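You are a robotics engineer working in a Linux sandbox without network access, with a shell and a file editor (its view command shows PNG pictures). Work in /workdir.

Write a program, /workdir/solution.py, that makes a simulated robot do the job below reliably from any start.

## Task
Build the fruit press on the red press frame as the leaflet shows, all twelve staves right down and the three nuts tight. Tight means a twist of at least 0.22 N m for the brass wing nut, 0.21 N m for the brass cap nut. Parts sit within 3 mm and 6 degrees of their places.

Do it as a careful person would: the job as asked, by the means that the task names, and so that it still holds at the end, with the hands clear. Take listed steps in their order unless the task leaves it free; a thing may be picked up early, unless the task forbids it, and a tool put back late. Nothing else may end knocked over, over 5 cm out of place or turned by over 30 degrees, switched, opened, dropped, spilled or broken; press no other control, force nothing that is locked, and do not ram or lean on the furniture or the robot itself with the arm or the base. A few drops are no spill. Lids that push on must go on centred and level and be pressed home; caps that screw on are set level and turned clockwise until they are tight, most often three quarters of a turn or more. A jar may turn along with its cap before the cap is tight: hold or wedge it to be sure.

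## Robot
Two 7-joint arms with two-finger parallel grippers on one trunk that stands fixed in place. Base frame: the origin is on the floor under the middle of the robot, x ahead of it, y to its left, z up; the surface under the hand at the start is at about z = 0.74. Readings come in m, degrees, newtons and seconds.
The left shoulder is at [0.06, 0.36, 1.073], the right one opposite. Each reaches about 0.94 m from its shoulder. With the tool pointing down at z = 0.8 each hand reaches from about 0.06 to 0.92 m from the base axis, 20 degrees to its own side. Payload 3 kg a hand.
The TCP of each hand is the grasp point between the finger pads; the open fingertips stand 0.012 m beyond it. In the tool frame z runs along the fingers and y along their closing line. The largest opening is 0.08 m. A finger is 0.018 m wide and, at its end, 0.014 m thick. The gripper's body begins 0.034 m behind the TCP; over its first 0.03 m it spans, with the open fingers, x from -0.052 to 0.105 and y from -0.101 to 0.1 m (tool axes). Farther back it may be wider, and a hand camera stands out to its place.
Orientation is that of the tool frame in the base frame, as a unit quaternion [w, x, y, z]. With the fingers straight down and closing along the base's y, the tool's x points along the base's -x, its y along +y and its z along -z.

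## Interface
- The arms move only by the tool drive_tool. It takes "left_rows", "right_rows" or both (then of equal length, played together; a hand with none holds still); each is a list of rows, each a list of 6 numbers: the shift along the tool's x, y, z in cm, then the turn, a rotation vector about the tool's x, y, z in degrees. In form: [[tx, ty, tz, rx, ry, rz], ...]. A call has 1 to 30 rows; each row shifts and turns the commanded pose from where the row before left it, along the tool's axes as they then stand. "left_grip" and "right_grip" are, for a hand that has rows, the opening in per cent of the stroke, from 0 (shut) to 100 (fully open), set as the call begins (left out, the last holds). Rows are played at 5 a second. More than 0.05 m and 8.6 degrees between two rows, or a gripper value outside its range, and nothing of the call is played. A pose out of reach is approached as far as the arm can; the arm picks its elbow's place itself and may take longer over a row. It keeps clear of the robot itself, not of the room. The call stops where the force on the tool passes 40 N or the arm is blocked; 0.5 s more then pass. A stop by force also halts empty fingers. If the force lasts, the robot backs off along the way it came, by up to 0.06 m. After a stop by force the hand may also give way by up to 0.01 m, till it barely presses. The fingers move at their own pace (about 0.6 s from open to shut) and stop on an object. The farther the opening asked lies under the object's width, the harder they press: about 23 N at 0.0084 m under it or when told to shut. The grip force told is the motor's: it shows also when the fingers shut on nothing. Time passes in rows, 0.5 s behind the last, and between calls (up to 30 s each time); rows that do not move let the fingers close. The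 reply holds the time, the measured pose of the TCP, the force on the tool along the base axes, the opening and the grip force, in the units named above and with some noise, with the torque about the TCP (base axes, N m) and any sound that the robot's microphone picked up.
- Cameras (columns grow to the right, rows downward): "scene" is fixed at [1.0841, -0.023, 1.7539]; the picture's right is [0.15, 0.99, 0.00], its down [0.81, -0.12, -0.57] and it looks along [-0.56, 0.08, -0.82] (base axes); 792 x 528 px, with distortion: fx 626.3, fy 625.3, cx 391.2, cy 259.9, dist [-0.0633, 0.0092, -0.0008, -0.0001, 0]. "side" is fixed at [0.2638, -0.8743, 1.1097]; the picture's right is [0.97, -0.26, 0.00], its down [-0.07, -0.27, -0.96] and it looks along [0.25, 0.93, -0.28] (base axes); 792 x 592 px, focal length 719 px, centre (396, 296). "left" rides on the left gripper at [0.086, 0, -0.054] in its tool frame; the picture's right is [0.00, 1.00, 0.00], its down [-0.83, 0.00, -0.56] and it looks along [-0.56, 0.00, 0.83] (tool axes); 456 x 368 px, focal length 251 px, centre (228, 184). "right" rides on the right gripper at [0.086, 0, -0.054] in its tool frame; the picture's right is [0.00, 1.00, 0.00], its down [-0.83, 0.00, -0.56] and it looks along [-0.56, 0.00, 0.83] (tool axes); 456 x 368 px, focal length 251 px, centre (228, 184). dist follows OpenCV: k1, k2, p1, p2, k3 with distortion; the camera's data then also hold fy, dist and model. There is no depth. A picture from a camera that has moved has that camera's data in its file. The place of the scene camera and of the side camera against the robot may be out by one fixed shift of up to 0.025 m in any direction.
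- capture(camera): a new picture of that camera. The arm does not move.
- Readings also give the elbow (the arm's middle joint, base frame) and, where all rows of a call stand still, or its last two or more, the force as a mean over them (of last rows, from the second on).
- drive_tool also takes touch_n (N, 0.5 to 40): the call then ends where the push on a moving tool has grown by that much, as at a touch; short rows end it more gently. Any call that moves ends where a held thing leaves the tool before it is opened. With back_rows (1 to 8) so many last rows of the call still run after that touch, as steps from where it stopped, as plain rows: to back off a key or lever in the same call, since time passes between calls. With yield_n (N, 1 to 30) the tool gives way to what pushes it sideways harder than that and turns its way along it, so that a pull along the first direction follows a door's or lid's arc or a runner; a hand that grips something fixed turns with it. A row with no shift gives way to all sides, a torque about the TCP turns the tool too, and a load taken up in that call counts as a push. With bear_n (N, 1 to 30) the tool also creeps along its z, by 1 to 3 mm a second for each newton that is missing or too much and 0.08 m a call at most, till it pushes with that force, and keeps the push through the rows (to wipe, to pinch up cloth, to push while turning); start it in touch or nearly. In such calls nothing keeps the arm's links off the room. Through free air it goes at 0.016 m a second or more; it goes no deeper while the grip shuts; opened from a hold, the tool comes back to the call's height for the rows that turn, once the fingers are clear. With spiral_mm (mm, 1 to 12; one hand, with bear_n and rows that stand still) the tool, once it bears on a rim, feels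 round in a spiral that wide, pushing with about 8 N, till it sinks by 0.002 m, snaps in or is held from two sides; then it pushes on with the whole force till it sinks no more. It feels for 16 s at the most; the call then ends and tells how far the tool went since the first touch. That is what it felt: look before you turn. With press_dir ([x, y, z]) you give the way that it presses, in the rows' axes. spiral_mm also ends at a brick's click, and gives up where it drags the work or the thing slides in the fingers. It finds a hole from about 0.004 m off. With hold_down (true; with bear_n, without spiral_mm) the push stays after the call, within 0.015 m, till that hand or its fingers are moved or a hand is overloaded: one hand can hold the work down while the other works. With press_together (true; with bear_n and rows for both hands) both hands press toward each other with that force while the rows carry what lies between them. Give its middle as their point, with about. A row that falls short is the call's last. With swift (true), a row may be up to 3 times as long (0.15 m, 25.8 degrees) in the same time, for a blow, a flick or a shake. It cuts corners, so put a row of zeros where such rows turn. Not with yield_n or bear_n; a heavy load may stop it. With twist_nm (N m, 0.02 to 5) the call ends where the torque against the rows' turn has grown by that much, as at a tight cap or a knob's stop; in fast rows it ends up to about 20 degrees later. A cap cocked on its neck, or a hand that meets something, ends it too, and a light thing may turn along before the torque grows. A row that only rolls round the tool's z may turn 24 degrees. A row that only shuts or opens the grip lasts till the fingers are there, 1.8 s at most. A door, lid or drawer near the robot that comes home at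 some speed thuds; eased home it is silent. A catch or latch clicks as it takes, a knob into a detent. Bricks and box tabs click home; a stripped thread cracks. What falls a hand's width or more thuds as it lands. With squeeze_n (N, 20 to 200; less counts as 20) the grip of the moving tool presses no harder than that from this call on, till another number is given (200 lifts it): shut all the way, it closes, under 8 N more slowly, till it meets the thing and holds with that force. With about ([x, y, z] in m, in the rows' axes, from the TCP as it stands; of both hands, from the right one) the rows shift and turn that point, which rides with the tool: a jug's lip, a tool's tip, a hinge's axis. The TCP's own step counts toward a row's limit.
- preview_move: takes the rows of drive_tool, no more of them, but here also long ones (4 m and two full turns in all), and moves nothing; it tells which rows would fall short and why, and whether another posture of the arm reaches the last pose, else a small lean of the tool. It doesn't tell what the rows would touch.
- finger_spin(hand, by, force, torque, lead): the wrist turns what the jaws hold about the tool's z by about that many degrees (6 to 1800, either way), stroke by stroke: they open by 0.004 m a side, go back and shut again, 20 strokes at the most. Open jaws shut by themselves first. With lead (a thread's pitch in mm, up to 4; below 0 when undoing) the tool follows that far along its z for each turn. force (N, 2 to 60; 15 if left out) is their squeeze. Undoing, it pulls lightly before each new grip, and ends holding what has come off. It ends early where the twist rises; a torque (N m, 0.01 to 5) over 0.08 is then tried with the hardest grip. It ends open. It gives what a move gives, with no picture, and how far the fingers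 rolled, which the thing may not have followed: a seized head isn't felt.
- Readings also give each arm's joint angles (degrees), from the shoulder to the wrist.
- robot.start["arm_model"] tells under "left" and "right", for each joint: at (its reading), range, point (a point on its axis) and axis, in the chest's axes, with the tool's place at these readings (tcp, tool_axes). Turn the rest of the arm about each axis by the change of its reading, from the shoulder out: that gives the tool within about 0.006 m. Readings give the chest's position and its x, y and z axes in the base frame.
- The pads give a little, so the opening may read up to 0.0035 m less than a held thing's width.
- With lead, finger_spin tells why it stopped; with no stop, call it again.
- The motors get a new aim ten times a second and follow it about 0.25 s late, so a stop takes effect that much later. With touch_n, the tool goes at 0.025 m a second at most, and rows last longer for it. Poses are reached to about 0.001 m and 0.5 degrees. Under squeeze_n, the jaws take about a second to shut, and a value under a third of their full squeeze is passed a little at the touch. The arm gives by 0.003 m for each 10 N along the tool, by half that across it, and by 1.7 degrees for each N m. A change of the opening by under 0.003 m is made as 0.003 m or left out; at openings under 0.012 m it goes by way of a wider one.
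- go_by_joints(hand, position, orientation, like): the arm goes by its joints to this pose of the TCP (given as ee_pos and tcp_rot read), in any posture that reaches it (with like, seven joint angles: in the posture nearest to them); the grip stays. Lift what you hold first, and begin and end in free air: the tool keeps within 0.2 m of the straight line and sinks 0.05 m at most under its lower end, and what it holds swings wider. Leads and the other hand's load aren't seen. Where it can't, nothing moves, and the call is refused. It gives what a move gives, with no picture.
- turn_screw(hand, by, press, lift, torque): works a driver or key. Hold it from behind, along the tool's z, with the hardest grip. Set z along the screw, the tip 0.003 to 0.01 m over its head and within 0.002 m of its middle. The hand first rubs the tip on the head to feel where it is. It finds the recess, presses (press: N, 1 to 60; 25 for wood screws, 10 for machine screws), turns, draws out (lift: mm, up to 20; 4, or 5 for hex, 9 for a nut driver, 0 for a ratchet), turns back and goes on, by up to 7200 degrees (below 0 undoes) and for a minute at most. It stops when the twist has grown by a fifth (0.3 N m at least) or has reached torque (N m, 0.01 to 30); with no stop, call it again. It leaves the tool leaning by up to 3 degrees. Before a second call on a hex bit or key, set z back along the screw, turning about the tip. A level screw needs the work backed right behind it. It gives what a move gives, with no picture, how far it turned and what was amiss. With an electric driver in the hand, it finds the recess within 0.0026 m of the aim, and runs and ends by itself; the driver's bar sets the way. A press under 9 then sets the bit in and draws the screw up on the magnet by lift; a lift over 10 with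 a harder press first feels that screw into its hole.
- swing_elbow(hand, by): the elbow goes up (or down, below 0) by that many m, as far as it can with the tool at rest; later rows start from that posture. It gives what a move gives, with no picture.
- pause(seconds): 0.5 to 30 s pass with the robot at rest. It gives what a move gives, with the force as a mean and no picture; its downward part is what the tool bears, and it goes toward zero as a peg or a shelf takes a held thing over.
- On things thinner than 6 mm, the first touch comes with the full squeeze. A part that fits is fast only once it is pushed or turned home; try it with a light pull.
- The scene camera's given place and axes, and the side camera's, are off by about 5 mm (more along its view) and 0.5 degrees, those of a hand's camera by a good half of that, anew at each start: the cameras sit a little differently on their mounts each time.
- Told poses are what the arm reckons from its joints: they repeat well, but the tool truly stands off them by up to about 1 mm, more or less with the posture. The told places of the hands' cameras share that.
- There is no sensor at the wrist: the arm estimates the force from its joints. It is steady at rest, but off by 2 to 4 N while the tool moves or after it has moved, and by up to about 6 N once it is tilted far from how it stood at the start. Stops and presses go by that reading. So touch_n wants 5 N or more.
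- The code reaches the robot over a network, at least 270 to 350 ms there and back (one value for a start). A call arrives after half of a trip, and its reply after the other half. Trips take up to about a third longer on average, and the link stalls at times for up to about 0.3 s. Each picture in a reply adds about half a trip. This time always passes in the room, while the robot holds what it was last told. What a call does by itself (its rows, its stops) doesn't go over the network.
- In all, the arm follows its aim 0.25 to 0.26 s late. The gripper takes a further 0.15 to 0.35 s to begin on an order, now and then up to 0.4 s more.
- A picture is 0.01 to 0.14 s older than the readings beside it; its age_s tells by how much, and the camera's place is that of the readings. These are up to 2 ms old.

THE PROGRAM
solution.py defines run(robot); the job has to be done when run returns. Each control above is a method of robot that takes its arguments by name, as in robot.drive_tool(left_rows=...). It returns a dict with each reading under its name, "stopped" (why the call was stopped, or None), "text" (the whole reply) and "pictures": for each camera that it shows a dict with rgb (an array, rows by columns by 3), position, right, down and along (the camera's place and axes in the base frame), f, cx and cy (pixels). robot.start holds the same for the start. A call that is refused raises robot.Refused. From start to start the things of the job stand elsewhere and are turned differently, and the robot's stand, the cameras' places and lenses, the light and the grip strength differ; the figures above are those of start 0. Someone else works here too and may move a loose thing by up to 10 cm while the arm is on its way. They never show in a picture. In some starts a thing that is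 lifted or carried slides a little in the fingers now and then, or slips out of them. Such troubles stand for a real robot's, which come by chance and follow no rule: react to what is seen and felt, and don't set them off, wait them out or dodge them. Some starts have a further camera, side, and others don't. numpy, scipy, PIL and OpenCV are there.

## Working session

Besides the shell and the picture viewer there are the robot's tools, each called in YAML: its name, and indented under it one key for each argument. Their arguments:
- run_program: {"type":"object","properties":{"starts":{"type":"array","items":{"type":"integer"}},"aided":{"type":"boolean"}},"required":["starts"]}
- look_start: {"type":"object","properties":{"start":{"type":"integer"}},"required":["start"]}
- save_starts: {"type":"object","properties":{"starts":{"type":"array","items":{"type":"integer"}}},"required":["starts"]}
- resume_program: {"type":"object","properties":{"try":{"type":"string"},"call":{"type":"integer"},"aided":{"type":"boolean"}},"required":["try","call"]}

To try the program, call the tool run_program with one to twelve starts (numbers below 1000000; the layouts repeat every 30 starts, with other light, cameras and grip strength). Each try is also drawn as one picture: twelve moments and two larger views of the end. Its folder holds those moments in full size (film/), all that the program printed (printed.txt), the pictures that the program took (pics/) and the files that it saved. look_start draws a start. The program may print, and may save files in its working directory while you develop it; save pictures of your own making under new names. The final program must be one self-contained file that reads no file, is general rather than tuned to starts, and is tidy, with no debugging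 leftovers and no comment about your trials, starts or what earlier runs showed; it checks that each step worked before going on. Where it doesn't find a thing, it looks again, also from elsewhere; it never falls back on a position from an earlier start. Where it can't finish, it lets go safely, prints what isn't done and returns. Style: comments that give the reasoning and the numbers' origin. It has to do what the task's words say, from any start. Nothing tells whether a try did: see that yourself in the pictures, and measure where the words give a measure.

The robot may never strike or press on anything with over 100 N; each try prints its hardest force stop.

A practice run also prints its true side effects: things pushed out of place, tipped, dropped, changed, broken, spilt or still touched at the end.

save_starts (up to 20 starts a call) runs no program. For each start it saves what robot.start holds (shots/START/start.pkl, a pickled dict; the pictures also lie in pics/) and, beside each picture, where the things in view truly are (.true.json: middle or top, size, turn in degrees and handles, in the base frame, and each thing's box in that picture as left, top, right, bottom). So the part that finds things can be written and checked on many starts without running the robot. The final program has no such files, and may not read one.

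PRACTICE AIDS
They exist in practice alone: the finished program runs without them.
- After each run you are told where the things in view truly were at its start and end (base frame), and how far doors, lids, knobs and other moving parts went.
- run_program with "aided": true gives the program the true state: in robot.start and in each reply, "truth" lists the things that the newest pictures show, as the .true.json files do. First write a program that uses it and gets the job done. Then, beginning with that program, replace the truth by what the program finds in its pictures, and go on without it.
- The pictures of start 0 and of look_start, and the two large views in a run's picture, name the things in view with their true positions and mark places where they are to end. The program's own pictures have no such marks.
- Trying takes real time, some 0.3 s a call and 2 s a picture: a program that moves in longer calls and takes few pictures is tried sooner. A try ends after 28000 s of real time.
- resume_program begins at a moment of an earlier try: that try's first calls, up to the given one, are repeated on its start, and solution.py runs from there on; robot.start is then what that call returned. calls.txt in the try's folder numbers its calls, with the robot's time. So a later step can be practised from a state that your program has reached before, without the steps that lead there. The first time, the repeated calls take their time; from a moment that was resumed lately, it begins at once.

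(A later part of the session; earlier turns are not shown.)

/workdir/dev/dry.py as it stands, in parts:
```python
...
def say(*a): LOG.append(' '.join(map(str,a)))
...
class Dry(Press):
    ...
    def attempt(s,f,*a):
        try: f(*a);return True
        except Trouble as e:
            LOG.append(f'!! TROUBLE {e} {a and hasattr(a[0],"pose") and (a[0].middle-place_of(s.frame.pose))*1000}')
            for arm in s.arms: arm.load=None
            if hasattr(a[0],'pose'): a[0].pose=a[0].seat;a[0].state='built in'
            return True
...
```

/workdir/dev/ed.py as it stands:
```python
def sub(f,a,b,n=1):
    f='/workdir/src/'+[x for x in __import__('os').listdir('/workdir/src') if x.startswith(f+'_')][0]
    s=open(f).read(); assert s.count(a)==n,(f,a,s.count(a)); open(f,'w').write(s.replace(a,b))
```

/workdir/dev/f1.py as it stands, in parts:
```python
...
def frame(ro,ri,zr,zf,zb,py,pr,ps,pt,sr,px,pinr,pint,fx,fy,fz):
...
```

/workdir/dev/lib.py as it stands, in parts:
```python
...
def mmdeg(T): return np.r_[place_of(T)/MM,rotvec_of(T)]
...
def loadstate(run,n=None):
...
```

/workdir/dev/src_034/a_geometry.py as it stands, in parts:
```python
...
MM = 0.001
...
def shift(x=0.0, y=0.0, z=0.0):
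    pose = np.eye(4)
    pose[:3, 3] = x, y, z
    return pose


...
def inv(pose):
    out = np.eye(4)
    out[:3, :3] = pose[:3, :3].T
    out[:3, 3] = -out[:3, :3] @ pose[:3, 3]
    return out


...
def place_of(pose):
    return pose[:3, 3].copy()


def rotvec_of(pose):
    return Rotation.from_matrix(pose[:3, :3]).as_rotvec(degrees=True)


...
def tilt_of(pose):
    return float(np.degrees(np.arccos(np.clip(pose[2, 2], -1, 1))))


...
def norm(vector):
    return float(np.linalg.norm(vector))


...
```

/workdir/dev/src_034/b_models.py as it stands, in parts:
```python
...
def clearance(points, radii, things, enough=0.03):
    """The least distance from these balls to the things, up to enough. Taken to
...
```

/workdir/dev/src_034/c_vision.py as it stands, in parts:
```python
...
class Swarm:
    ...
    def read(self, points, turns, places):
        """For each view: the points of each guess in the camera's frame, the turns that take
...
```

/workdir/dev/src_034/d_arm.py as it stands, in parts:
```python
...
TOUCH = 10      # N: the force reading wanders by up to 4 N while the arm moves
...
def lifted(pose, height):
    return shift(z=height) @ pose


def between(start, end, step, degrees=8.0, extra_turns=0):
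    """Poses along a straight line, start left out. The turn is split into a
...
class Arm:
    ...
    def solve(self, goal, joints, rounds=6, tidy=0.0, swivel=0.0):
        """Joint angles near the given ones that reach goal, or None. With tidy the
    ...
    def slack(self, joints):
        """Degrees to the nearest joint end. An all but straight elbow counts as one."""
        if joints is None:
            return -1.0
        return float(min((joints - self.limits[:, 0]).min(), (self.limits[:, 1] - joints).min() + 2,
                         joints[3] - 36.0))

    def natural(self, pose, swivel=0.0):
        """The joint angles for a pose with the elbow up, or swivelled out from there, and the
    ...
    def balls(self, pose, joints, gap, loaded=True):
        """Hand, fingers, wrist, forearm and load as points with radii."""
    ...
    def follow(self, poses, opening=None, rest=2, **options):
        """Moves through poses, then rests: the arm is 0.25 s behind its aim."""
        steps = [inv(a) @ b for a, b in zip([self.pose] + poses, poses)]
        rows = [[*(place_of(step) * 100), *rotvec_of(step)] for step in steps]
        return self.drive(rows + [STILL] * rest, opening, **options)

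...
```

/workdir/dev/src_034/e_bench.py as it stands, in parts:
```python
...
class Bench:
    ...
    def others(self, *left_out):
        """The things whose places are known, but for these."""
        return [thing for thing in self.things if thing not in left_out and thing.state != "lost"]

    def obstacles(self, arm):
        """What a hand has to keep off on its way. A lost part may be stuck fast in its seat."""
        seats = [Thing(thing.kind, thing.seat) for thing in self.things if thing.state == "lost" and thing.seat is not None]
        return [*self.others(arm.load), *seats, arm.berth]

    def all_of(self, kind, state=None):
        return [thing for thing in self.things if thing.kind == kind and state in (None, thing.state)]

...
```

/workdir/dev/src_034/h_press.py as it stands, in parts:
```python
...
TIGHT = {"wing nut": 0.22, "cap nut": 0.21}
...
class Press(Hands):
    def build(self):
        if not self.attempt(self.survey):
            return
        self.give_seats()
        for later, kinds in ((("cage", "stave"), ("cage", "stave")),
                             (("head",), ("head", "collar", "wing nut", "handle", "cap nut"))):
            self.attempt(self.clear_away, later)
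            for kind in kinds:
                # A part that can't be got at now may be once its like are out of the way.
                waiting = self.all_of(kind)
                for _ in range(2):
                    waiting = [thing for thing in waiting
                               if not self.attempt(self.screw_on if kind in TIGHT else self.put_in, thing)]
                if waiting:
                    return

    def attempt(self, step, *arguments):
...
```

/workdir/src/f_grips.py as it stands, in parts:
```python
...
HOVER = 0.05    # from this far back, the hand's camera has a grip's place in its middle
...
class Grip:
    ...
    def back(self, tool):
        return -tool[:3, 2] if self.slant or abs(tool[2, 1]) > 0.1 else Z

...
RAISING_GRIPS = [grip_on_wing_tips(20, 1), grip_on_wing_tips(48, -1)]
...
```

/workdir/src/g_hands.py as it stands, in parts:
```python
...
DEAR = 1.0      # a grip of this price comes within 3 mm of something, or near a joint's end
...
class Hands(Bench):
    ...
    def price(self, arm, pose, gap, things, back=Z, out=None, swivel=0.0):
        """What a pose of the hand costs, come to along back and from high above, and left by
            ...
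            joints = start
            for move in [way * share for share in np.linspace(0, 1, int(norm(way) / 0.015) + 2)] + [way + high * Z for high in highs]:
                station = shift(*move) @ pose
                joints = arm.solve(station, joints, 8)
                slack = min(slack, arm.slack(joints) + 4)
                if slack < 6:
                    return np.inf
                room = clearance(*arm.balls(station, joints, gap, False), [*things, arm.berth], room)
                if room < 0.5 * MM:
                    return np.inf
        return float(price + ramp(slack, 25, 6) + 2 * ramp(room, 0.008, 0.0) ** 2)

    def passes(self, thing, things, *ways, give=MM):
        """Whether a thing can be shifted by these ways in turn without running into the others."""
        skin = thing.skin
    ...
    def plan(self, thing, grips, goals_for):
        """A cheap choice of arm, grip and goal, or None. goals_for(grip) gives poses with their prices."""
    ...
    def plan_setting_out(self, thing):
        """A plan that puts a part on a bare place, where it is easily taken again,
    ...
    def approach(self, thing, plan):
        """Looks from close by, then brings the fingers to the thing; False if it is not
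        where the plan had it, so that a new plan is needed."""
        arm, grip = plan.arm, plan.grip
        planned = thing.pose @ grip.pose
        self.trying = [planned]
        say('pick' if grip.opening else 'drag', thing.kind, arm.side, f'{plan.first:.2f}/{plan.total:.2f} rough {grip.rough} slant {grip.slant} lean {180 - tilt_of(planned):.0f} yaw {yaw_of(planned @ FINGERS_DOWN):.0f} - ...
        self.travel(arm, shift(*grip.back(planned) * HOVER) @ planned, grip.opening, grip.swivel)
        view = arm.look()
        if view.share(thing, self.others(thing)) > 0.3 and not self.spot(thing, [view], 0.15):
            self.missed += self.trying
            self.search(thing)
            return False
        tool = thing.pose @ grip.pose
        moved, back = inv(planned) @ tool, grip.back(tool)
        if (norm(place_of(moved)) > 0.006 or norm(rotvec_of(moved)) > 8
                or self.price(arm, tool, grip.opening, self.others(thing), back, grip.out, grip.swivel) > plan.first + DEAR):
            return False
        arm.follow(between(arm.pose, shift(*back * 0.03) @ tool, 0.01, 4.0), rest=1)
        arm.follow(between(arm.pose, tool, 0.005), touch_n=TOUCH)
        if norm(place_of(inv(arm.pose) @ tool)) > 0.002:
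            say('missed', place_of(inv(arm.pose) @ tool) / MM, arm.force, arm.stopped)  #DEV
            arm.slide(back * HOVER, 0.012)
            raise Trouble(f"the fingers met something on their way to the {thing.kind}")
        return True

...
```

```bash
cd /workdir; grep -v " turn " runs/036_start82/say.txt | cut -c1-200 | head -75
```

```text
[486 0s] rake wing nut [ -27.4 -149.8 7.4] way [-34.6 20. 0. ] out [-32.8 -56.8 45.9]
[486 0s] pick handle right 0.87/3.53 rough False slant False lean 20 yaw 43 -> 60 tilt 0 -> 35  
[489 1140s] spot handle ['0.79/0.47', '0.79/0.47', '0.24/0.28'] [-0.3 -0.3 0.7 0. 0. 1.5]
[492 1147s] grasp [0.4 0.1 0. ] gap 0.0115 of 0.0124 [-0.9 -0.6 1.2] 23.8
[504 1173s] raked 4 [-0.6 -3.1 -2.1] 0.0115 None
[512 1198s] set down [-0.2 0.2 -0.6] [-0.9 -2. -1.6] None
[521 1216s] guess wing nut [ -43.3 -140.3 8.3] tilt 90 0.63/0.57
[534 1246s] close 5 [ -43.3 -140.8 7.2] tilt 90 0.60/0.65
[534 1246s] rake wing nut [ -43.3 -140.8 7.2] way [-38.6 10.4 0. ] out [-17. -63.3 45.9]
[534 1246s] pick handle right 1.40/4.35 rough False slant False lean 40 yaw -45 -> -105 tilt 0 -> 35  
[542 1276s] spot handle ['0.65/0.55', '0.65/0.55', '0.06/0.72'] [ 2.2 0.8 0.4 -0. -0. 0.2]
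[545 1284s] grasp [ 0.3 -0.3 0.3] gap 0.0118 of 0.0124 [ 0.4 -1.4 -2.1] 23.5
[558 1312s] raked 4 [ 0.1 -1.1 -1.3] 0.0118 None
[566 1336s] set down [ 0.6 -0.5 -0.6] [-0.8 -1.2 -1.9] None
[574 1353s] guess wing nut [ -60. -139.3 8.4] tilt 90 0.60/0.74
[589 1387s] close 5 [ -57.7 -138.6 7.1] tilt 90 0.71/0.78
[589 1387s] drag wing nut left 4.15/4.15 rough False slant False lean 20 yaw 30 -> 30 tilt 90 -> 90  [-40. 0. 0.]
[592 1403s] spot wing nut ['0.75/0.89', '0.76/0.89'] [-1. 0.5 -1.1 -0. 0. 17. ]
[596 1413s] dragged [ 2.2 0.4 -18. ] [ 6.8 5.6 10.2] None
[598 1415s] spot wing nut ['0.26/0.11', '0.52/0.60'] [24.1 1.2 16.6 -0. -1.1 -0. ]
[598 1415s] pick wing nut left 2.96/5.14 rough True slant False lean 10 yaw 28 -> -45 tilt 90 -> 90  
[599 1427s] TROUBLE the left hand fell short of its goal
[602 1432s] drag wing nut left 5.37/5.37 rough False slant False lean 20 yaw 30 -> 30 tilt 90 -> 90  [-38.6 10.4 0. ]
[605 1445s] spot wing nut ['0.74/0.90', '0.73/0.90'] [ 8.3 -0.1 0.4 0.1 0.8 17. ]
[605 1445s] pick wing nut left 3.47/5.65 rough True slant False lean 0 yaw 48 -> -45 tilt 90 -> 90 swivel -25 
[607 1457s] elbow -25 [ 82.9 45.1 -26. 77. 20.3 62.2 102.6] 0.004
[609 1459s] spot wing nut ['0.79/0.81', '0.78/0.81'] [ 0.1 -0.1 0.2 0. 0.1 17. ]
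[612 1467s] grasp [0.4 0.4 0.6] gap 0.01 of 0.0163 [-0.1 0.2 1.1] 23.1
[619 1484s] hold wing nut [ 8.9 -0.5 -8.8 0.3 17.4 -2.3] match 0.34 0.43 gap 0.0097
[619 1484s] landing 0.84 tilt 84 lean 0
[621 1490s] set down [-1.1 0.8 -2.9] [-1.8 2.3 5.4] None
[624 1495s] spot wing nut ['0.37/0.29', '0.82/0.66'] [ 21.1 -2. 9.3 -0.8 -41.8 14.2]
[624 1495s] pick wing nut left 0.69/0.77 rough False slant False lean 20 yaw -13 -> -0 tilt 90 -> 22  
[626 1499s] spot wing nut ['0.82/0.82', '0.82/0.82'] [ 0.1 -0.4 -0.1 0. -0. 17. ]
[629 1507s] grasp [ 0.1 0.1 -0.4] gap 0.0398 of 0.0412 [ 0.5 1.4 -1.2] 22.9
[632 1512s] hold wing nut [-0.4 0.2 0.4 0.7 0.1 -0.7] match 0.60 0.60 gap 0.0398
[632 1512s] landing 0.17 tilt 22 lean 48
[634 1518s] set down [ 1. 0.1 -1.1] [2. 0.2 2.1] None
[637 1522s] spot wing nut ['0.54/0.55', '0.78/0.67'] [ 0.3 0.5 0. -0. -0. 18. ]
[637 1522s] pick wing nut left 0.02/1.32 rough False slant False lean 0 yaw -71 -> -90 tilt 0 -> 0  
[639 1528s] spot wing nut ['0.83/0.82', '0.83/0.82'] [-0.7 -0.1 0. -0. -0. 0.1]
[642 1535s] grasp [ 0.3 -0.1 -0.3] gap 0.0163 of 0.0170 [1.2 0.2 0.5] 22.5
[651 1554s] hold wing nut [-0.4 0. 0.6 -0.1 -1.4 1.1] match 0.76 0.76 gap 0.0163
[651 1554s] aim [-0.2 -0.1 0.2] [0.3 0.2 0.4] 0.68 35
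[653 1560s] lowered [ 0.3 -0.4 -1. -0.4 -0.1 0.2] [-0.3 -0.6 -0.9] tool changed by as much as was as
[655 1569s] started wing nut turned 235 z 4.75 risen 0.00 [ 2.8 -0.3 -1.6] tool changed by as much as was as
[660 1577s] inspect wing nut [ 0.8 -1.3 -0.3 0. 0. 83.7] e0.75 c0.57
[761 1769s] inspect wing nut [ 0.6 -1.2 -0.3 -0. 0. 124.2] e0.79 c0.70
[761 1769s] pick handle right 0.78/0.81 rough False slant False lean 0 yaw 90 -> 45 tilt 0 -> 0  
[768 1790s] spot handle ['0.62/0.66', '0.62/0.66', '0.21/0.69'] [-1.1 -0.9 -0.6 -0.1 0.1 0. ]
[771 1798s] grasp [ 0.6 0.1 -0.5] gap 0.039 of 0.0396 [-0.5 -1.5 1. ] 22.8
[774 1805s] hold handle [-0.3 0. -0.6 -0.1 0.5 -0.1] match 0.79 0.79 gap 0.039
[774 1805s] aim [ 0. -0.9 0. ] [0.3 0.3 0.4] 0.59 47
[776 1811s] lowered [-0.4 0.4 -0.1 -0.1 0.4 -0.3] [-0.9 -1.7 -0.4] tool changed by as much as was as
[779 1816s] inspect handle [ 0.1 -0. -0.7 -0. 0.1 -0.5] e0.78 c0.74
[779 1816s] pick cap nut right 0.15/0.16 rough False slant False lean 0 yaw 1 -> 72 tilt 0 -> 0  
[784 1826s] spot cap nut ['0.68/0.87'] [ 1.1 -0.5 -0.2 -0. 0. 2.2]
[787 1834s] grasp [-0.1 0.4 0.2] gap 0.027 of 0.0275 [ 0.1 -1.8 -1.6] 23.1
[789 1839s] TROUBLE the cap nut slipped out of the right hand
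[816 1889s] guess cap nut [-144.4 224.6 11.5] tilt 90 0.69/0.14
[824 1908s] guess cap nut [ 100.5 -221.9 8.2] tilt 77 0.83/0.00
[831 1924s] guess cap nut [ 89.3 213.5 10.8] tilt 138 0.61/0.34
[841 1948s] close 3 [ 94.3 209. 11.5] tilt 93 0.55/0.06
[841 1948s] guess cap nut [-146.9 221.9 13.2] tilt 93 0.71/0.15
[849 1972s] guess cap nut [ 95.5 213. 15.8] tilt 85 0.71/0.18
[858 1992s] guess cap nut [-145.7 218. 18. ] tilt 81 0.69/0.16
[864 2005s] guess cap nut [ 95. 211.3 17.8] tilt 90 0.81/0.15
[873 2025s] guess cap nut [-146. -211.6 6.2] tilt 86 0.89/0.00
[879 2038s] guess cap nut [-127.5 -197.2 6.3] tilt 76 0.88/0.00
[887 2055s] guess cap nut [ 38. -795.1 11.9] tilt 0 0.25/0.03
[894 2070s] guess cap nut [ 94. -209. 3.8] tilt 91 0.77/0.00
[907 2104s] guess cap nut [-139.3 -217.7 18.3] tilt 17 0.86/0.13
[911 2118s] guess cap nut [ 86.1 213.5 20.3] tilt 18 0.86/0.08
[919 2137s] guess cap nut [ 95. 216.6 13.7] tilt 86 0.81/0.17
[929 2161s] guess cap nut [ 92.5 213.9 7.2] tilt 48 0.76/0.16
```

```bash
cd /workdir; for s in 75 81 78 83; do echo "== $s"; grep -v " turn " runs/034_start$s/say.txt | grep -B7 -A5 -E "TROUBLE.*(free way|met some|gripped)" | cut -c1-190; done; grep -n "" runs/036_start82/log.txt | sed -n 113,114p | cut -c1-420
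```

```text
== 75
[302 739s] spot collar ['0.77/0.63'] [ 0.2 0.8 0.5 -0. -0. -0. ]
[305 746s] grasp [ 0.4 -0.7 0.3] gap 0.0228 of 0.0240 [ 0.2 -2.7 2.5] 39.1
[309 754s] hold collar [-0.1 0.1 0. 0.2 -0.4 0. ] match 0.92 0.92 gap 0.0228
[309 754s] aim [-0. -0.3 0.1] [0.1 0.3 0.4] 0.86 47
[311 761s] lowered [ 0.2 0.1 -0.1 0.2 0.1 -0.2] [-0.1 -1.5 1.9] tool changed by as much as was as
[314 765s] inspect collar [-0.5 -0.1 0.2 -0. -0. 0. ] e0.80 c0.54
[314 765s] pick wing nut left 0.88/0.97 rough False slant False lean 20 yaw 45 -> -0 tilt 90 -> 22  
[316 772s] TROUBLE the left hand has no free way
[340 814s] spot handle ['0.66/0.54'] [ 1.3 -1.1 -0.9 -0. 0. -0.2]
[340 814s] spot cap nut ['0.82/0.77'] [ 0.8 -0.2 0. -0. 0. 9.4]
[340 814s] spot wing nut ['0.63/0.56'] [-0.2 -0.2 0.3 0.5 3.1 17. ]
[340 814s] spot wing nut ['0.81/0.62'] [-0.1 -0.1 0.1 0. -0. -1.1]
[340 814s] pick wing nut left 1.42/1.57 rough False slant False lean 48 yaw -132 -> -45 tilt 90 -> 22  
[346 833s] spot wing nut ['0.76/0.88', '0.76/0.88'] [ 0.8 -0. -0.1 -0.6 -3.9 17. ]
[346 833s] pick wing nut left 1.35/1.43 rough False slant False lean 20 yaw 44 -> -0 tilt 90 -> 22  
[346 833s] TROUBLE the left hand has no free way
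[371 881s] spot handle ['0.70/0.53'] [ 0.5 -0.3 -0.7 -0. 0. 0.2]
[371 881s] spot cap nut ['0.83/0.76'] [ 0.9 0.3 0. -0. -0. -0.8]
[371 881s] spot wing nut ['0.66/0.55'] [-0.5 -0.6 -0.1 -0. 5.1 0. ]
[371 881s] spot wing nut ['0.78/0.63'] [-0.1 -0.3 0.4 -0. 0. 0.7]
[371 881s] pick wing nut left 1.19/1.33 rough False slant False lean 48 yaw -131 -> -45 tilt 90 -> 22  
[378 900s] spot wing nut ['0.77/0.89', '0.77/0.88'] [ 0.2 0.1 0.1 -0.7 -4.7 17. ]
[378 900s] pick wing nut left 1.95/2.03 rough False slant False lean 20 yaw 44 -> -0 tilt 90 -> 22  
[378 900s] TROUBLE the left hand has no free way
[402 949s] spot handle ['0.70/0.52'] [ 0.3 1.9 -0.3 -0. 0. 0.1]
[402 949s] spot cap nut ['0.81/0.75'] [-0.1 0.4 0. -0. 0. 1.7]
[402 949s] spot wing nut ['0.63/0.55'] [ 1. -0.3 -0.5 -0. 1.2 -0. ]
[402 949s] spot wing nut ['0.79/0.63'] [0. 0.5 0.2 0. 0. 0.5]
[402 949s] pick wing nut left 1.73/1.91 rough True slant False lean 48 yaw -125 -> 180 tilt 90 -> 22  
== 81
[556 1330s] spot wing nut ['0.67/0.62'] [ 0.2 -0.3 -0.3 0. -0. 0.3]
[556 1330s] guess wing nut [ 20.8 285.7 11.1] tilt 0 0.83/0.63
[569 1370s] close 5 [ 20.2 284.6 10.9] tilt 1 0.74/0.68
[569 1370s] pick wing nut left 0.17/1.32 rough False slant False lean 1 yaw 8 -> -90 tilt 1 -> 0  
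[573 1385s] spot wing nut ['0.75/0.83', '0.78/0.82'] [ -0.2 -0.1 1. 0.4 1.6 -179.8]
[576 1393s] grasp [ 0.4 -0.2 0.3] gap 0.0162 of 0.0170 [ 0.4 -0.9 -0.8] 26.4
[581 1404s] hold wing nut [-6.3 -0.9 5.8 -3.6 28.1 0.1] match 0.47 0.58 gap 0.016
[581 1404s] TROUBLE the left hand has no free way
[585 1419s] set down [-0.9 -1. -0.9] [ 0.9 -0.7 -1.5] None
[611 1466s] spot handle ['0.66/0.51'] [-1. -0.4 0.6 0. 0. 0.1]
[611 1466s] spot cap nut ['0.67/0.71'] [ 0.2 -1.2 0.2 -0. 0. -3.9]
[611 1466s] spot wing nut ['0.84/0.62'] [-0. 0.8 0.4 -0. -0. -7.6]
[611 1466s] spot wing nut ['0.64/0.64'] [-0. 0.1 -0.2 -0. 0. -0.1]
== 78
[234 579s] lowered [-0.2 -0.8 -0.3 -0. -0.2 -0.1] [0.4 0.6 1.6] tool changed by as much as was as
[237 583s] inspect stave [-0.4 -0.1 0.1 0. 0. -0.5] e0.61 c0.67
[237 583s] clear? collar later 0.56 False
[237 583s] clear? collar later 1.55 1.62
[237 583s] pick collar right 1.62/1.75 rough True slant False lean 10 yaw 90 -> 0 tilt 0 -> 10 swivel 50 
[240 613s] spot collar ['0.79/0.63'] [ 0.5 -1.1 0.3 0. 0. -4. ]
[242 616s] missed [ 6.6 4.4 35.2] [-2.2 0.3 1.3] ed (forearm on something outside)
[243 618s] TROUBLE the fingers met something on their way to the collar
[271 670s] spot head ['0.76/0.87'] [-0.4 1.3 -0.8 0.1 -0.1 0. ]
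[271 670s] spot handle ['0.56/0.52'] [-1.4 0.3 0.7 -0. -0. -0. ]
[271 670s] spot cap nut ['0.88/0.74'] [-0.9 0.2 -0.3 0. 0. 2.5]
[271 670s] spot wing nut ['0.80/0.77'] [-0.1 0.8 0.3 -0. 0.1 -0. ]
[271 670s] spot wing nut ['0.68/0.78'] [ 0.4 -0.3 0.1 0. -0.2 -0. ]
== 83
[338 817s] hold collar [-0.6 -0.1 0.1 -0.4 0.3 0. ] match 0.84 0.84 gap 0.0223
[338 817s] aim [0.5 0.1 0.1] [0.1 0.4 0.4] 0.76 47
[340 824s] lowered [ 0.4 0.6 0. -0.3 0.2 -0.2] [-0.1 0.3 -2.3] tool changed by as much as was as
[343 828s] inspect collar [ 0.5 1. 0.3 -0. -0. 0. ] e0.77 c0.56
[343 828s] pick collar left 0.01/1.57 rough False slant False lean 0 yaw -35 -> -90 tilt 0 -> 0  
[346 838s] spot collar ['0.74/0.67'] [-0.2 -1.1 0.1 -0. 0. 8. ]
[349 845s] grasp [-0.3 -0.3 -0.3] gap 0.0 of 0.0240 [ 1.6 -0.3 -1.6] 15.0
[351 849s] TROUBLE the collar could not be gripped
[374 891s] spot handle ['0.67/0.52'] [-0.2 0.2 0.7 -0. 0. 0.3]
[374 891s] spot cap nut ['0.84/0.79'] [ 0.3 0.4 -0. 0. 0. -1.9]
[374 891s] spot wing nut ['0.74/0.79'] [ 0.1 0.3 -0.1 -0. -0.7 -0. ]
[374 891s] spot wing nut ['0.79/0.73'] [-0.3 0.2 -0.2 0. -0.3 -0. ]
[374 891s] spot collar ['0.10/0.01'] [ 8.6 -1.4 -0.1 -0. 0. -4. ]
113:599 1426.6 drive_tool {'left_grip': 37.0, 'left_rows': 8} [0.3513, -0.2903, 0.8697] gap 0.03 F [-0.6, 3.1, -1.1] T [-0.43, -0.04, -0.18] q [62.1, 45.4, 10.6, 81.4, -31.3, 61.6, 117.0] None | []
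114:600 1428.9 drive_tool {'left_grip': 52.49999999999999, 'left_rows': 5} [0.3513, -0.2903, 0.8696] gap 0.042 F [-0.7, 3.1, -1.1] T [-0.44, -0.05, -0.19] q [62.1, 45.4, 10.6, 81.4, -31.3, 61.6, 117.0] None | []
```

```bash
cd /workdir; cat > dev/t39.py <<'EOF'
exec(open('/workdir/dev/lib.py').read())
s=loadstate('034_start75',316); arm=s.arms[0]
nut=[t for t in s.all_of('wing nut') if t.on_its_side][0]
print(mmdeg(inv(s.frame.pose)@nut.pose), arm.joints, mmdeg(arm.pose))
g=RAISING_GRIPS[0]; tool=nut.pose@g.pose; goal=shift(*g.back(tool)*HOVER)@tool
print(s.price(arm,tool,g.opening,s.others(nut),g.back(tool)), arm.natural(tool), arm.natural(goal), g.back(tool))
target=arm.natural(goal); things=s.obstacles(arm); gap=g.opening
for height in 0.9+np.arange(0,.3,.04):
    up, over = (lifted(pose, max(0.0, height - pose[2, 3])) for pose in (arm.pose, goal))
    start = joints = arm.solve(up, arm.joints, 12)
    for pose in between(up, over, 0.1, 20.0): joints = arm.solve(pose, joints, 8)
    if joints is None: print(height,'none'); continue
    turns, j0, joints = round(arm.roll_sign * (target[6] - joints[6]) / 360), joints, start
    for k,pose in enumerate(between(up, over, 0.02, 8.0, turns)):
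        joints = arm.solve(pose, joints)
        if arm.slack(joints) < 0 or clearance(*arm.balls(pose, joints, gap), things, 0.015) < 0.015:
            print(round(height,2),turns,k,joints,arm.slack(joints),joints is not None and [(t.kind,round(clearance(*arm.balls(pose, joints, gap), [t], 0.015)*1000)) for t in things if clearance(*arm.balls(pose, joints, gap), [t], 0.015)<0.015]);break
    else: print(height,'ok')
print(arm.limits)
EOF
OMP_NUM_THREADS=1 python3 dev/t39.py; sed -n 238,243p runs/034_start78/log.txt | cut -c1-420;  OMP_NUM_THREADS=1 python3 dev/t30.py runs/034_start78 | cut -c1-300
```

```text
[ -5.851 525.914  10.81   85.113 -35.316 -35.436] [-31.1 -24.4  -0.3 132.4   0.   72.  -31.6] [ 421.4    580.4   1148.2      0.36   179.885   -0.18 ]
0.5648251980402792 [ 34.346  33.252 -37.251 153.861 -16.731 -15.692  65.534] None [0. 0. 1.]
238 610.0 drive_tool {'right_grip': 37.47788749231864, 'right_rows': 8} [0.5257, -0.2543, 0.9508] gap 0.03 F [1.8, 0.8, 0.3] T [-0.16, 0.24, 0.11] q [32.2, -2.3, -21.6, 141.4, 14.2, 39.7, -90.3] None | []
239 612.6 drive_tool {'right_grip': 37.47788749231864, 'right_rows': 9} [0.5263, -0.2551, 0.8048] gap 0.03 F [1.1, 0.5, -2.0] T [-0.12, 0.08, 0.05] q [29.4, 20.2, -14.9, 139.4, 40.0, 23.4, -112.3] None | []
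240 612.6 capture {'camera': 'right'} None gap None F None T None q None None | []
241 614.7 drive_tool {'right_rows': 3} [0.5266, -0.2552, 0.7903] gap 0.03 F [-0.3, 0.8, 1.6] T [-0.06, -0.14, 0.05] q [28.1, 22.5, -13.1, 138.6, 42.6, 22.0, -114.1] stopped in row 3 (right hand): the arm was blocked (forearm on something outside); the commanded pose is now the measured one | ['the right forearm leant on something, up to 11 N', 'stops so far: 1']
242 616.0 drive_tool {'touch_n': 10, 'right_rows': 10} [0.5299, -0.2556, 0.7911] gap 0.03 F [-2.2, 0.3, 1.3] T [-0.13, -0.26, -0.07] q [27.5, 22.6, -12.5, 138.4, 43.5, 21.3, -114.9] stopped in row 3 (right hand): the arm was blocked (forearm on something outside); the commanded pose is now the measured one | ['the right forearm leant on something, up to 52 N', 'hardest press of base, trunk or arm so far: 46 N', 'stop
243 618.3 drive_tool {'right_rows': 7} [0.5289, -0.2555, 0.8395] gap 0.03 F [1.7, 0.7, -0.3] T [-0.07, 0.23, 0.14] q [30.7, 14.6, -17.3, 141.0, 33.9, 25.9, -106.8] None | ['the right forearm leant on something, up to 12 N', 'hardest press of base, trunk or arm so far: 46 N', 'stops so far: 2']Traceback (most recent call last):
  File "/workdir/dev/t39.py", line 13, in <module>
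    turns, j0, joints = round(arm.roll_sign * (target[6] - joints[6]) / 360), joints, start
                                               ~~~~~~^^^
TypeError: 'NoneType' object is not subscriptable
Traceback (most recent call last):
  File "/workdir/dev/t30.py", line 14, in <module>
    C=calls(run)
  File "/workdir/dev/t30.py", line 5, in calls
    for l in open(f'/workdir/runs/{run}/log.txt'):
             ~~~~^^^^^^^^^^^^^^^^^^^^^^^^^^^^^^^^
FileNotFoundError: [Errno 2] No such file or directory: '/workdir/runs/runs/034_start78/log.txt'
```

```bash
cd /workdir; OMP_NUM_THREADS=1 python3 dev/t30.py 034_start78 | cut -c1-300; cat > /tmp/e.py <<'EOF'
exec(open('/workdir/dev/ed.py').read())
sub('g','''                if room < 0.5 * MM:
                    return np.inf
        return float(''','''                if room < 0.5 * MM:
                    return np.inf
        # The arm takes up its posture on the way to the hover, so that must have one too.
        if arm.natural(shift(*HOVER * back) @ pose, swivel) is None:
            return np.inf
        return float(''')
sub('g','''        arm.follow(between(arm.pose, shift(*back * 0.03) @ tool, 0.01, 4.0), rest=1)
        arm.follow(between(arm.pose, tool, 0.005), touch_n=TOUCH)
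''','''        if arm.follow(between(arm.pose, shift(*back * 0.03) @ tool, 0.01, 4.0), rest=1):
            arm.follow(between(arm.pose, tool, 0.005), touch_n=TOUCH)
''')
sub('h','''                waiting = self.all_of(kind)
                for _ in range(2):
                    waiting = [thing for thing in waiting
                               if not self.attempt(self.screw_on if kind in TIGHT else self.put_in, thing)]
                if waiting:
                    return
''','''                waiting, step = self.all_of(kind), self.screw_on if kind in TIGHT else self.put_in
                while waiting:
                    left = [thing for thing in waiting if not self.attempt(step, thing)]
                    if left == waiting:
                        return
                    waiting = left
''')
EOF
python3 /tmp/e.py; cat > /tmp/l.py <<'EOF'
exec(open('/workdir/dev/lib.py').read())
s=loadstate('034_start78',237); c=s.all_of('collar')[1]; p=s.plan_setting_out(c); print(p and (p.arm.side,p.first,p.grip.swivel))
s=loadstate('034_start75',316); nut=[t for t in s.all_of('wing nut') if t.on_its_side][0]; p=s.plan_setting_out(nut); print(p and (p.arm.side,p.first,p.grip.swivel,180-tilt_of(nut.pose@p.grip.pose)))
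EOF
OMP_NUM_THREADS=1 python3 /tmp/l.py; cat dev/dry.py | head -80
```

```text
start78 241 [  28.   22.  -13.  139.   43.   22. -114.]  (forearm on  [(-12, 'frame', 3), (8, 'frame', 'hand'), (25, 'rack', 'hand')]
start78 242 [  28.   23.  -12.  138.   44.   21. -115.]  (forearm on  [(-13, 'frame', 3), (8, 'frame', 'hand'), (25, 'rack', 'hand')]
('right', np.float64(2.006894374649095), 0)
('left', np.float64(1.6767609130331187), 0, 20.018054604313107)
"""dry.py layouts...: kinematic dry run of the planning (no vision, no contact)"""
exec(open('/workdir/dev/lib.py').read())
LOG=[]
def say(*a): LOG.append(' '.join(map(str,a)))
def save(s): pass
class Fake:
    class Refused(Exception): pass
    def __init__(s,n): s.start=dict(fake(n).start); s.t=0
    def drive_tool(s,**k):
        side='left' if 'left_rows' in k else 'right';a=s.shop.arms[side=='right'];r=dict(a.reply);pose,q=a.pose,a.joints;r['stopped']=None
        for w in k[side+'_rows']:
            assert norm(w[:3])<=5 and (norm(w[3:])<=8.6 or (norm(w[:5])==0 and abs(w[5])<=24)),w
            pose=pose@shift(*np.array(w[:3])/100)@turn(w[3:]);q2=a.solve(pose,q,10)
            if q2 is None or a.slack(q2)<0: LOG.append(f'!! joint end {side} {q2} {place_of(pose)}')
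            q=q if q2 is None else q2;s.t+=.2
            if 'touch_n' not in k and norm(w)>0:
                O=[t for t in s.shop.others(a.load) if t is not s.shop.target]
                c=[(clearance(*a.balls(pose,q,a.gap,False),[t],.001),t.kind) for t in O]
                if min(c)[0]<0: LOG.append(f'!! hits {min(c)} {side} {place_of(pose)}')
        s.t+=.85
        x,y,z,w=Rotation.from_matrix(pose[:3,:3]).as_quat();r[side+'_tcp_rot']=[w,x,y,z];r[side+'_ee_pos']=place_of(pose);r[side+'_joint angles']=q
        if side+'_grip' in k: r[side+'_finger_gap']=k[side+'_grip']*.0008 or s.shop.width
        return r
    def swing_elbow(s,hand,**k):
        a=s.shop.arms[hand=='right'];r=dict(a.reply);r[hand+'_joint angles']=a.natural(a.pose);r['stopped']=None;s.t+=2.5;return r
    def go_by_joints(s,hand,like,**k):
        a=s.shop.arms[hand=='right'];r=dict(a.reply);r[hand+'_joint angles']=q=a.solve(a.pose,np.array(like),20);r['stopped']=None;s.t+=2.5
        if q is None: LOG.append('!! like fails');r[hand+'_joint angles']=a.joints
        return r
class V:
    def share(s,*a): return 1
Arm.look=lambda s:V()
class Dry(Press):
    target=None
    def survey(s): pass
    def review(s): pass
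    def spot(s,*a): return True
    def check_hold(s,*a): return 0
    def aim(s,*a): return np.eye(4)
    def approach(s,t,p): s.width=p.grip.width;s.target=t;return Press.approach(s,t,p)
    def search(s,t,*a): t.state='loose'
    def lower(s,arm,goal): arm.slide(-(arm.load.pose[2,3]-goal[2,3])*Z,touch_n=10);return 0
    def inspect(s,arm,t,poses,state): t.pose,t.state=poses[0],state
    def screw_on(s,t): s.put_in(t)
    def attempt(s,f,*a):
        try: f(*a);return True
        except Trouble as e:
            LOG.append(f'!! TROUBLE {e} {a and hasattr(a[0],"pose") and (a[0].middle-place_of(s.frame.pose))*1000}')
            for arm in s.arms: arm.load=None
            if hasattr(a[0],'pose'): a[0].pose=a[0].seat;a[0].state='built in'
            return True
if __name__=='__main__':
  for n in map(int,sys.argv[1:]):
    LOG.clear();t0=time.time();r=Fake(n);s=r.shop=Dry(r);s.things=layout(n).things;s.frame=s.things[2]
    for t in s.things:
        if t.kind=='leaflet': t.state='fixed'
    s.build()
    picks=[l for l in LOG if l.startswith('pick')]
    print(n,f'cpu {time.time()-t0:.0f} sim {r.t:.0f} picks {len(picks)}',*[ '|'.join(l.split()[1:2]+[w for w in l.split() if '/' in w]+l.split('lean')[1].split()[:1]+['R']*('rough True' in l)+['S']*('slant True' in l)+['SW']*('swivel' in l)) for l in picks if 'rough True' in l or float(l.split('/')[0].split()[-1])>.8 or float(l.split('/')[1].split()[0])>2.6],*list(dict.fromkeys(l for l in LOG if l.startswith('!!')))[:4],flush=True)
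    open(f'/tmp/dry{n}.txt','w').write('\n'.join(LOG))
```

```bash
cd /workdir; grep -n "def approach" -A32 src/g_hands.py | cut -c1-170; grep -n "left == waiting" src/h_press.py; grep -n "must have one too" src/g_hands.py
```

```text
243:    def approach(self, thing, plan):
244-        """Looks from close by, then brings the fingers to the thing; False if it is not
245-        where the plan had it, so that a new plan is needed."""
246-        arm, grip = plan.arm, plan.grip
247-        planned = thing.pose @ grip.pose
248-        self.trying = [planned]
249-        say('pick' if grip.opening else 'drag', thing.kind, arm.side, f'{plan.first:.2f}/{plan.total:.2f} rough {grip.rough} slant {grip.slant} lean {180 - tilt_of(pl
250-        self.travel(arm, shift(*grip.back(planned) * HOVER) @ planned, grip.opening, grip.swivel)
251-        view = arm.look()
252-        if view.share(thing, self.others(thing)) > 0.3 and not self.spot(thing, [view], 0.15):
253-            self.missed += self.trying
254-            self.search(thing)
255-            return False
256-        tool = thing.pose @ grip.pose
257-        moved, back = inv(planned) @ tool, grip.back(tool)
258-        if (norm(place_of(moved)) > 0.006 or norm(rotvec_of(moved)) > 8
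259-                or self.price(arm, tool, grip.opening, self.others(thing), back, grip.out, grip.swivel) > plan.first + DEAR):
260-            return False
261-        if arm.follow(between(arm.pose, shift(*back * 0.03) @ tool, 0.01, 4.0), rest=1):
262-            arm.follow(between(arm.pose, tool, 0.005), touch_n=TOUCH)
263-        if norm(place_of(inv(arm.pose) @ tool)) > 0.002:
264-            say('missed', place_of(inv(arm.pose) @ tool) / MM, arm.force, arm.stopped)  #DEV
265-            arm.slide(back * HOVER, 0.012)
266-            raise Trouble(f"the fingers met something on their way to the {thing.kind}")
267-        return True
268-
269-    def pick(self, thing, plan):
270-        """Grips a thing and lifts it; False if a new plan is needed."""
271-        if not self.approach(thing, plan):
272-            return False
273-        arm, grip = plan.arm, plan.grip
274-        miss, back = place_of(inv(arm.pose) @ thing.pose @ grip.pose), grip.back(arm.pose)
275-        arm.set_grip(0.0)
31:                    if left == waiting:
57:        # The arm takes up its posture on the way to the hover, so that must have one too.
```

```bash
cd /workdir; cat > /tmp/e.py <<'EOF'
exec(open('/workdir/dev/ed.py').read())
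sub('g','''        moved, back = inv(planned) @ tool, grip.back(tool)
        if (norm(place_of(moved)) > 0.006 or norm(rotvec_of(moved)) > 8
                or self.price(arm, tool, grip.opening, self.others(thing), back, grip.out, grip.swivel) > plan.first + DEAR):
            return False
''','''        moved, back, things = inv(planned) @ tool, grip.back(tool), self.others(thing)
        if (norm(place_of(moved)) > 0.006 or norm(rotvec_of(moved)) > 8
                or self.price(arm, tool, grip.opening, things, back, grip.out, grip.swivel) > plan.first + DEAR):
            return False
        # The arm has the last word on its posture. The links' balls are some 5 mm too large.
        joints = arm.solve(tool, arm.joints, 12)
        if joints is None or clearance(*arm.balls(tool, joints, grip.opening), things) < -0.005:
            say('posture', arm.joints)  #DEV
            self.missed += self.trying
            return False
''')
EOF
python3 /tmp/e.py
(OMP_NUM_THREADS=1 timeout 560 python3 dev/dry.py 0 1 2 3 4 5 6 7 8 9 11 12 13 > /tmp/d1.txt 2>&1 &  OMP_NUM_THREADS=1 timeout 560 python3 dev/dry.py 14 15 16 17 19 20 21 22 23 24 25 27 28 29 > /tmp/d2.txt 2>&1; wait); cat /tmp/d1.txt /tmp/d2.txt | cut -c1-260; grep -c posture /tmp/dry*.txt | grep -v ":0"
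```

```text
0 cpu 47 sim 743 picks 24 collar|0.85/0.96|20|R wing|1.19/1.47|0|R wing|1.10/1.23|48
1 cpu 38 sim 646 picks 21 stave|1.25/1.89|20 stave|1.07/1.24|20
2 cpu 84 sim 815 picks 25 collar|1.23/1.31|0|SW collar|1.15/1.30|10|R wing|1.39/1.68|0|R
3 cpu 54 sim 716 picks 23 stave|1.06/1.23|20 wing|1.22/1.43|0|R
4 cpu 50 sim 775 picks 25 collar|0.94/1.10|20|R collar|0.77/0.86|10|R wing|1.22/1.40|0|R
5 cpu 70 sim 724 picks 24 wing|1.46/1.72|10|R wing|1.29/1.58|0|R cap|0.85/0.85|0
6 cpu 49 sim 734 picks 24 stave|0.92/0.95|0 stave|1.06/1.23|20 collar|0.86/0.95|20|R wing|1.50/1.88|10|R wing|1.11/1.29|48|R
7 cpu 41 sim 735 picks 24 wing|1.99/2.34|0|R collar|0.80/0.89|20|R wing|0.98/1.18|20
8 cpu 52 sim 734 picks 24 collar|1.71/1.78|20|R wing|1.46/1.68|10|R
14 cpu 100 sim 776 picks 24 collar|2.00/2.20|0|SW stave|1.06/1.23|20 collar|1.03/1.14|20|R wing|1.31/1.54|48|R
15 cpu 132 sim 773 picks 24 collar|2.00/2.22|48|R|S wing|1.66/2.04|10|R stave|1.05/1.11|0 wing|1.33/1.47|34|R
16 cpu 48 sim 779 picks 25 wing|1.67/1.93|10|R collar|0.54/0.65|10|R wing|1.48/1.78|0|R
17 cpu 103 sim 753 picks 24 collar|1.34/1.47|0|SW collar|2.40/2.59|48|R wing|1.47/1.76|10|R
19 cpu 48 sim 736 picks 24 stave|1.38/1.87|20 stave|1.08/1.25|20 collar|0.55/0.67|10|R wing|1.35/1.56|48 wing|1.85/2.13|0|R !! hits (-0.0026430883407592767, 'head') right [ 0.572 -0.501  0.771] !! hits (-0.0022607841491699213, 'head') right [ 0.572 -0.501  0.7
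20 cpu 51 sim 770 picks 25 collar|1.68/1.90|48|R|S stave|0.95/0.99|0 stave|1.07/1.24|20 wing|1.59/1.78|0|R wing|1.34/1.66|0|R
21 cpu 59 sim 717 picks 23 stave|0.95/1.08|0 collar|0.77/0.98|10|R wing|1.50/1.73|10|R
```

```bash
cd /workdir; grep -n -B4 -A3 '!!' /tmp/dry19.txt | cut -c1-200 | head -30; (OMP_NUM_THREADS=1 timeout 560 python3 dev/dry.py 9 11 12 13 22 > /tmp/d1.txt 2>&1 &  OMP_NUM_THREADS=1 timeout 560 python3 dev/dry.py 23 24 25 27 28 29 > /tmp/d2.txt 2>&1; wait); cat /tmp/d1.txt /tmp/d2.txt | cut -c1-260; grep -c posture /tmp/dry*.txt | grep -v ":0"; uptime
```

```text
64-pick handle right 0.65/0.67 rough False slant False lean 0 yaw 141 -> 45 tilt 0 -> 0  
65-grasp [0. 0. 0.] gap 0.0396 of 0.0396 [0. 0. 0.] 0.0
66-pick cap nut right 0.01/0.02 rough False slant False lean 0 yaw 36 -> 72 tilt 0 -> 0  
67-grasp [ 0.  0. -0.] gap 0.0275 of 0.0275 [0. 0. 0.] 0.0
68:!! hits (-0.0026430883407592767, 'head') right [ 0.572 -0.501  0.771]
69:!! hits (-0.0022607841491699213, 'head') right [ 0.572 -0.501  0.781]
9 cpu 72 sim 765 picks 24 stave|0.95/0.99|0 stave|1.07/1.24|20 collar|1.18/1.36|48|R wing|1.78/2.13|0|R wing|1.43/1.61|48|R
11 cpu 22 sim 726 picks 23 wing|1.61/1.86|10|R
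12 cpu 112 sim 814 picks 26 collar|0.71/0.81|20|R wing|1.44/1.84|0|R wing|1.63/2.05|0|R handle|1.17/1.21|15 cap|0.78/0.89|48|R
13 cpu 107 sim 771 picks 25 collar|0.68/0.79|10|R wing|1.64/2.01|10|R wing|1.54/1.97|10|R handle|1.28/1.33|15 cap|1.10/1.11|0
22 cpu 35 sim 726 picks 23 stave|1.35/1.42|20 stave|1.35/1.47|20 stave|1.35/1.57|20 stave|1.08/1.25|20 head|0.81/0.89|0 collar|0.68/0.85|0|R collar|0.79/0.88|20|R wing|1.19/1.49|48|R
23 cpu 51 sim 761 picks 25 collar|1.75/1.92|10|R stave|0.92/0.95|0 stave|1.06/1.23|20 collar|0.73/0.86|10|R wing|1.30/1.51|48|R|S wing|1.24/1.44|0|R
24 cpu 56 sim 704 picks 23 wing|2.84/3.32|48|R wing|0.61/0.70|0|R
25 cpu 52 sim 759 picks 24 collar|1.27/1.44|20|R wing|0.89/1.06|34|R wing|1.46/1.69|10|R
27 cpu 44 sim 734 picks 24 stave|1.05/1.11|0 collar|1.01/1.20|48|R|S collar|0.62/0.74|10|R wing|1.58/2.10|34|R
28 cpu 28 sim 735 picks 23 collar|0.61/0.76|10|R collar|0.97/1.78|0
29 cpu 33 sim 706 picks 23 collar|0.69/0.81|20|R wing|1.27/1.53|0|R
 02:43:30 up 21:45,  0 users,  load average: 1.24, 1.67, 1.23
```

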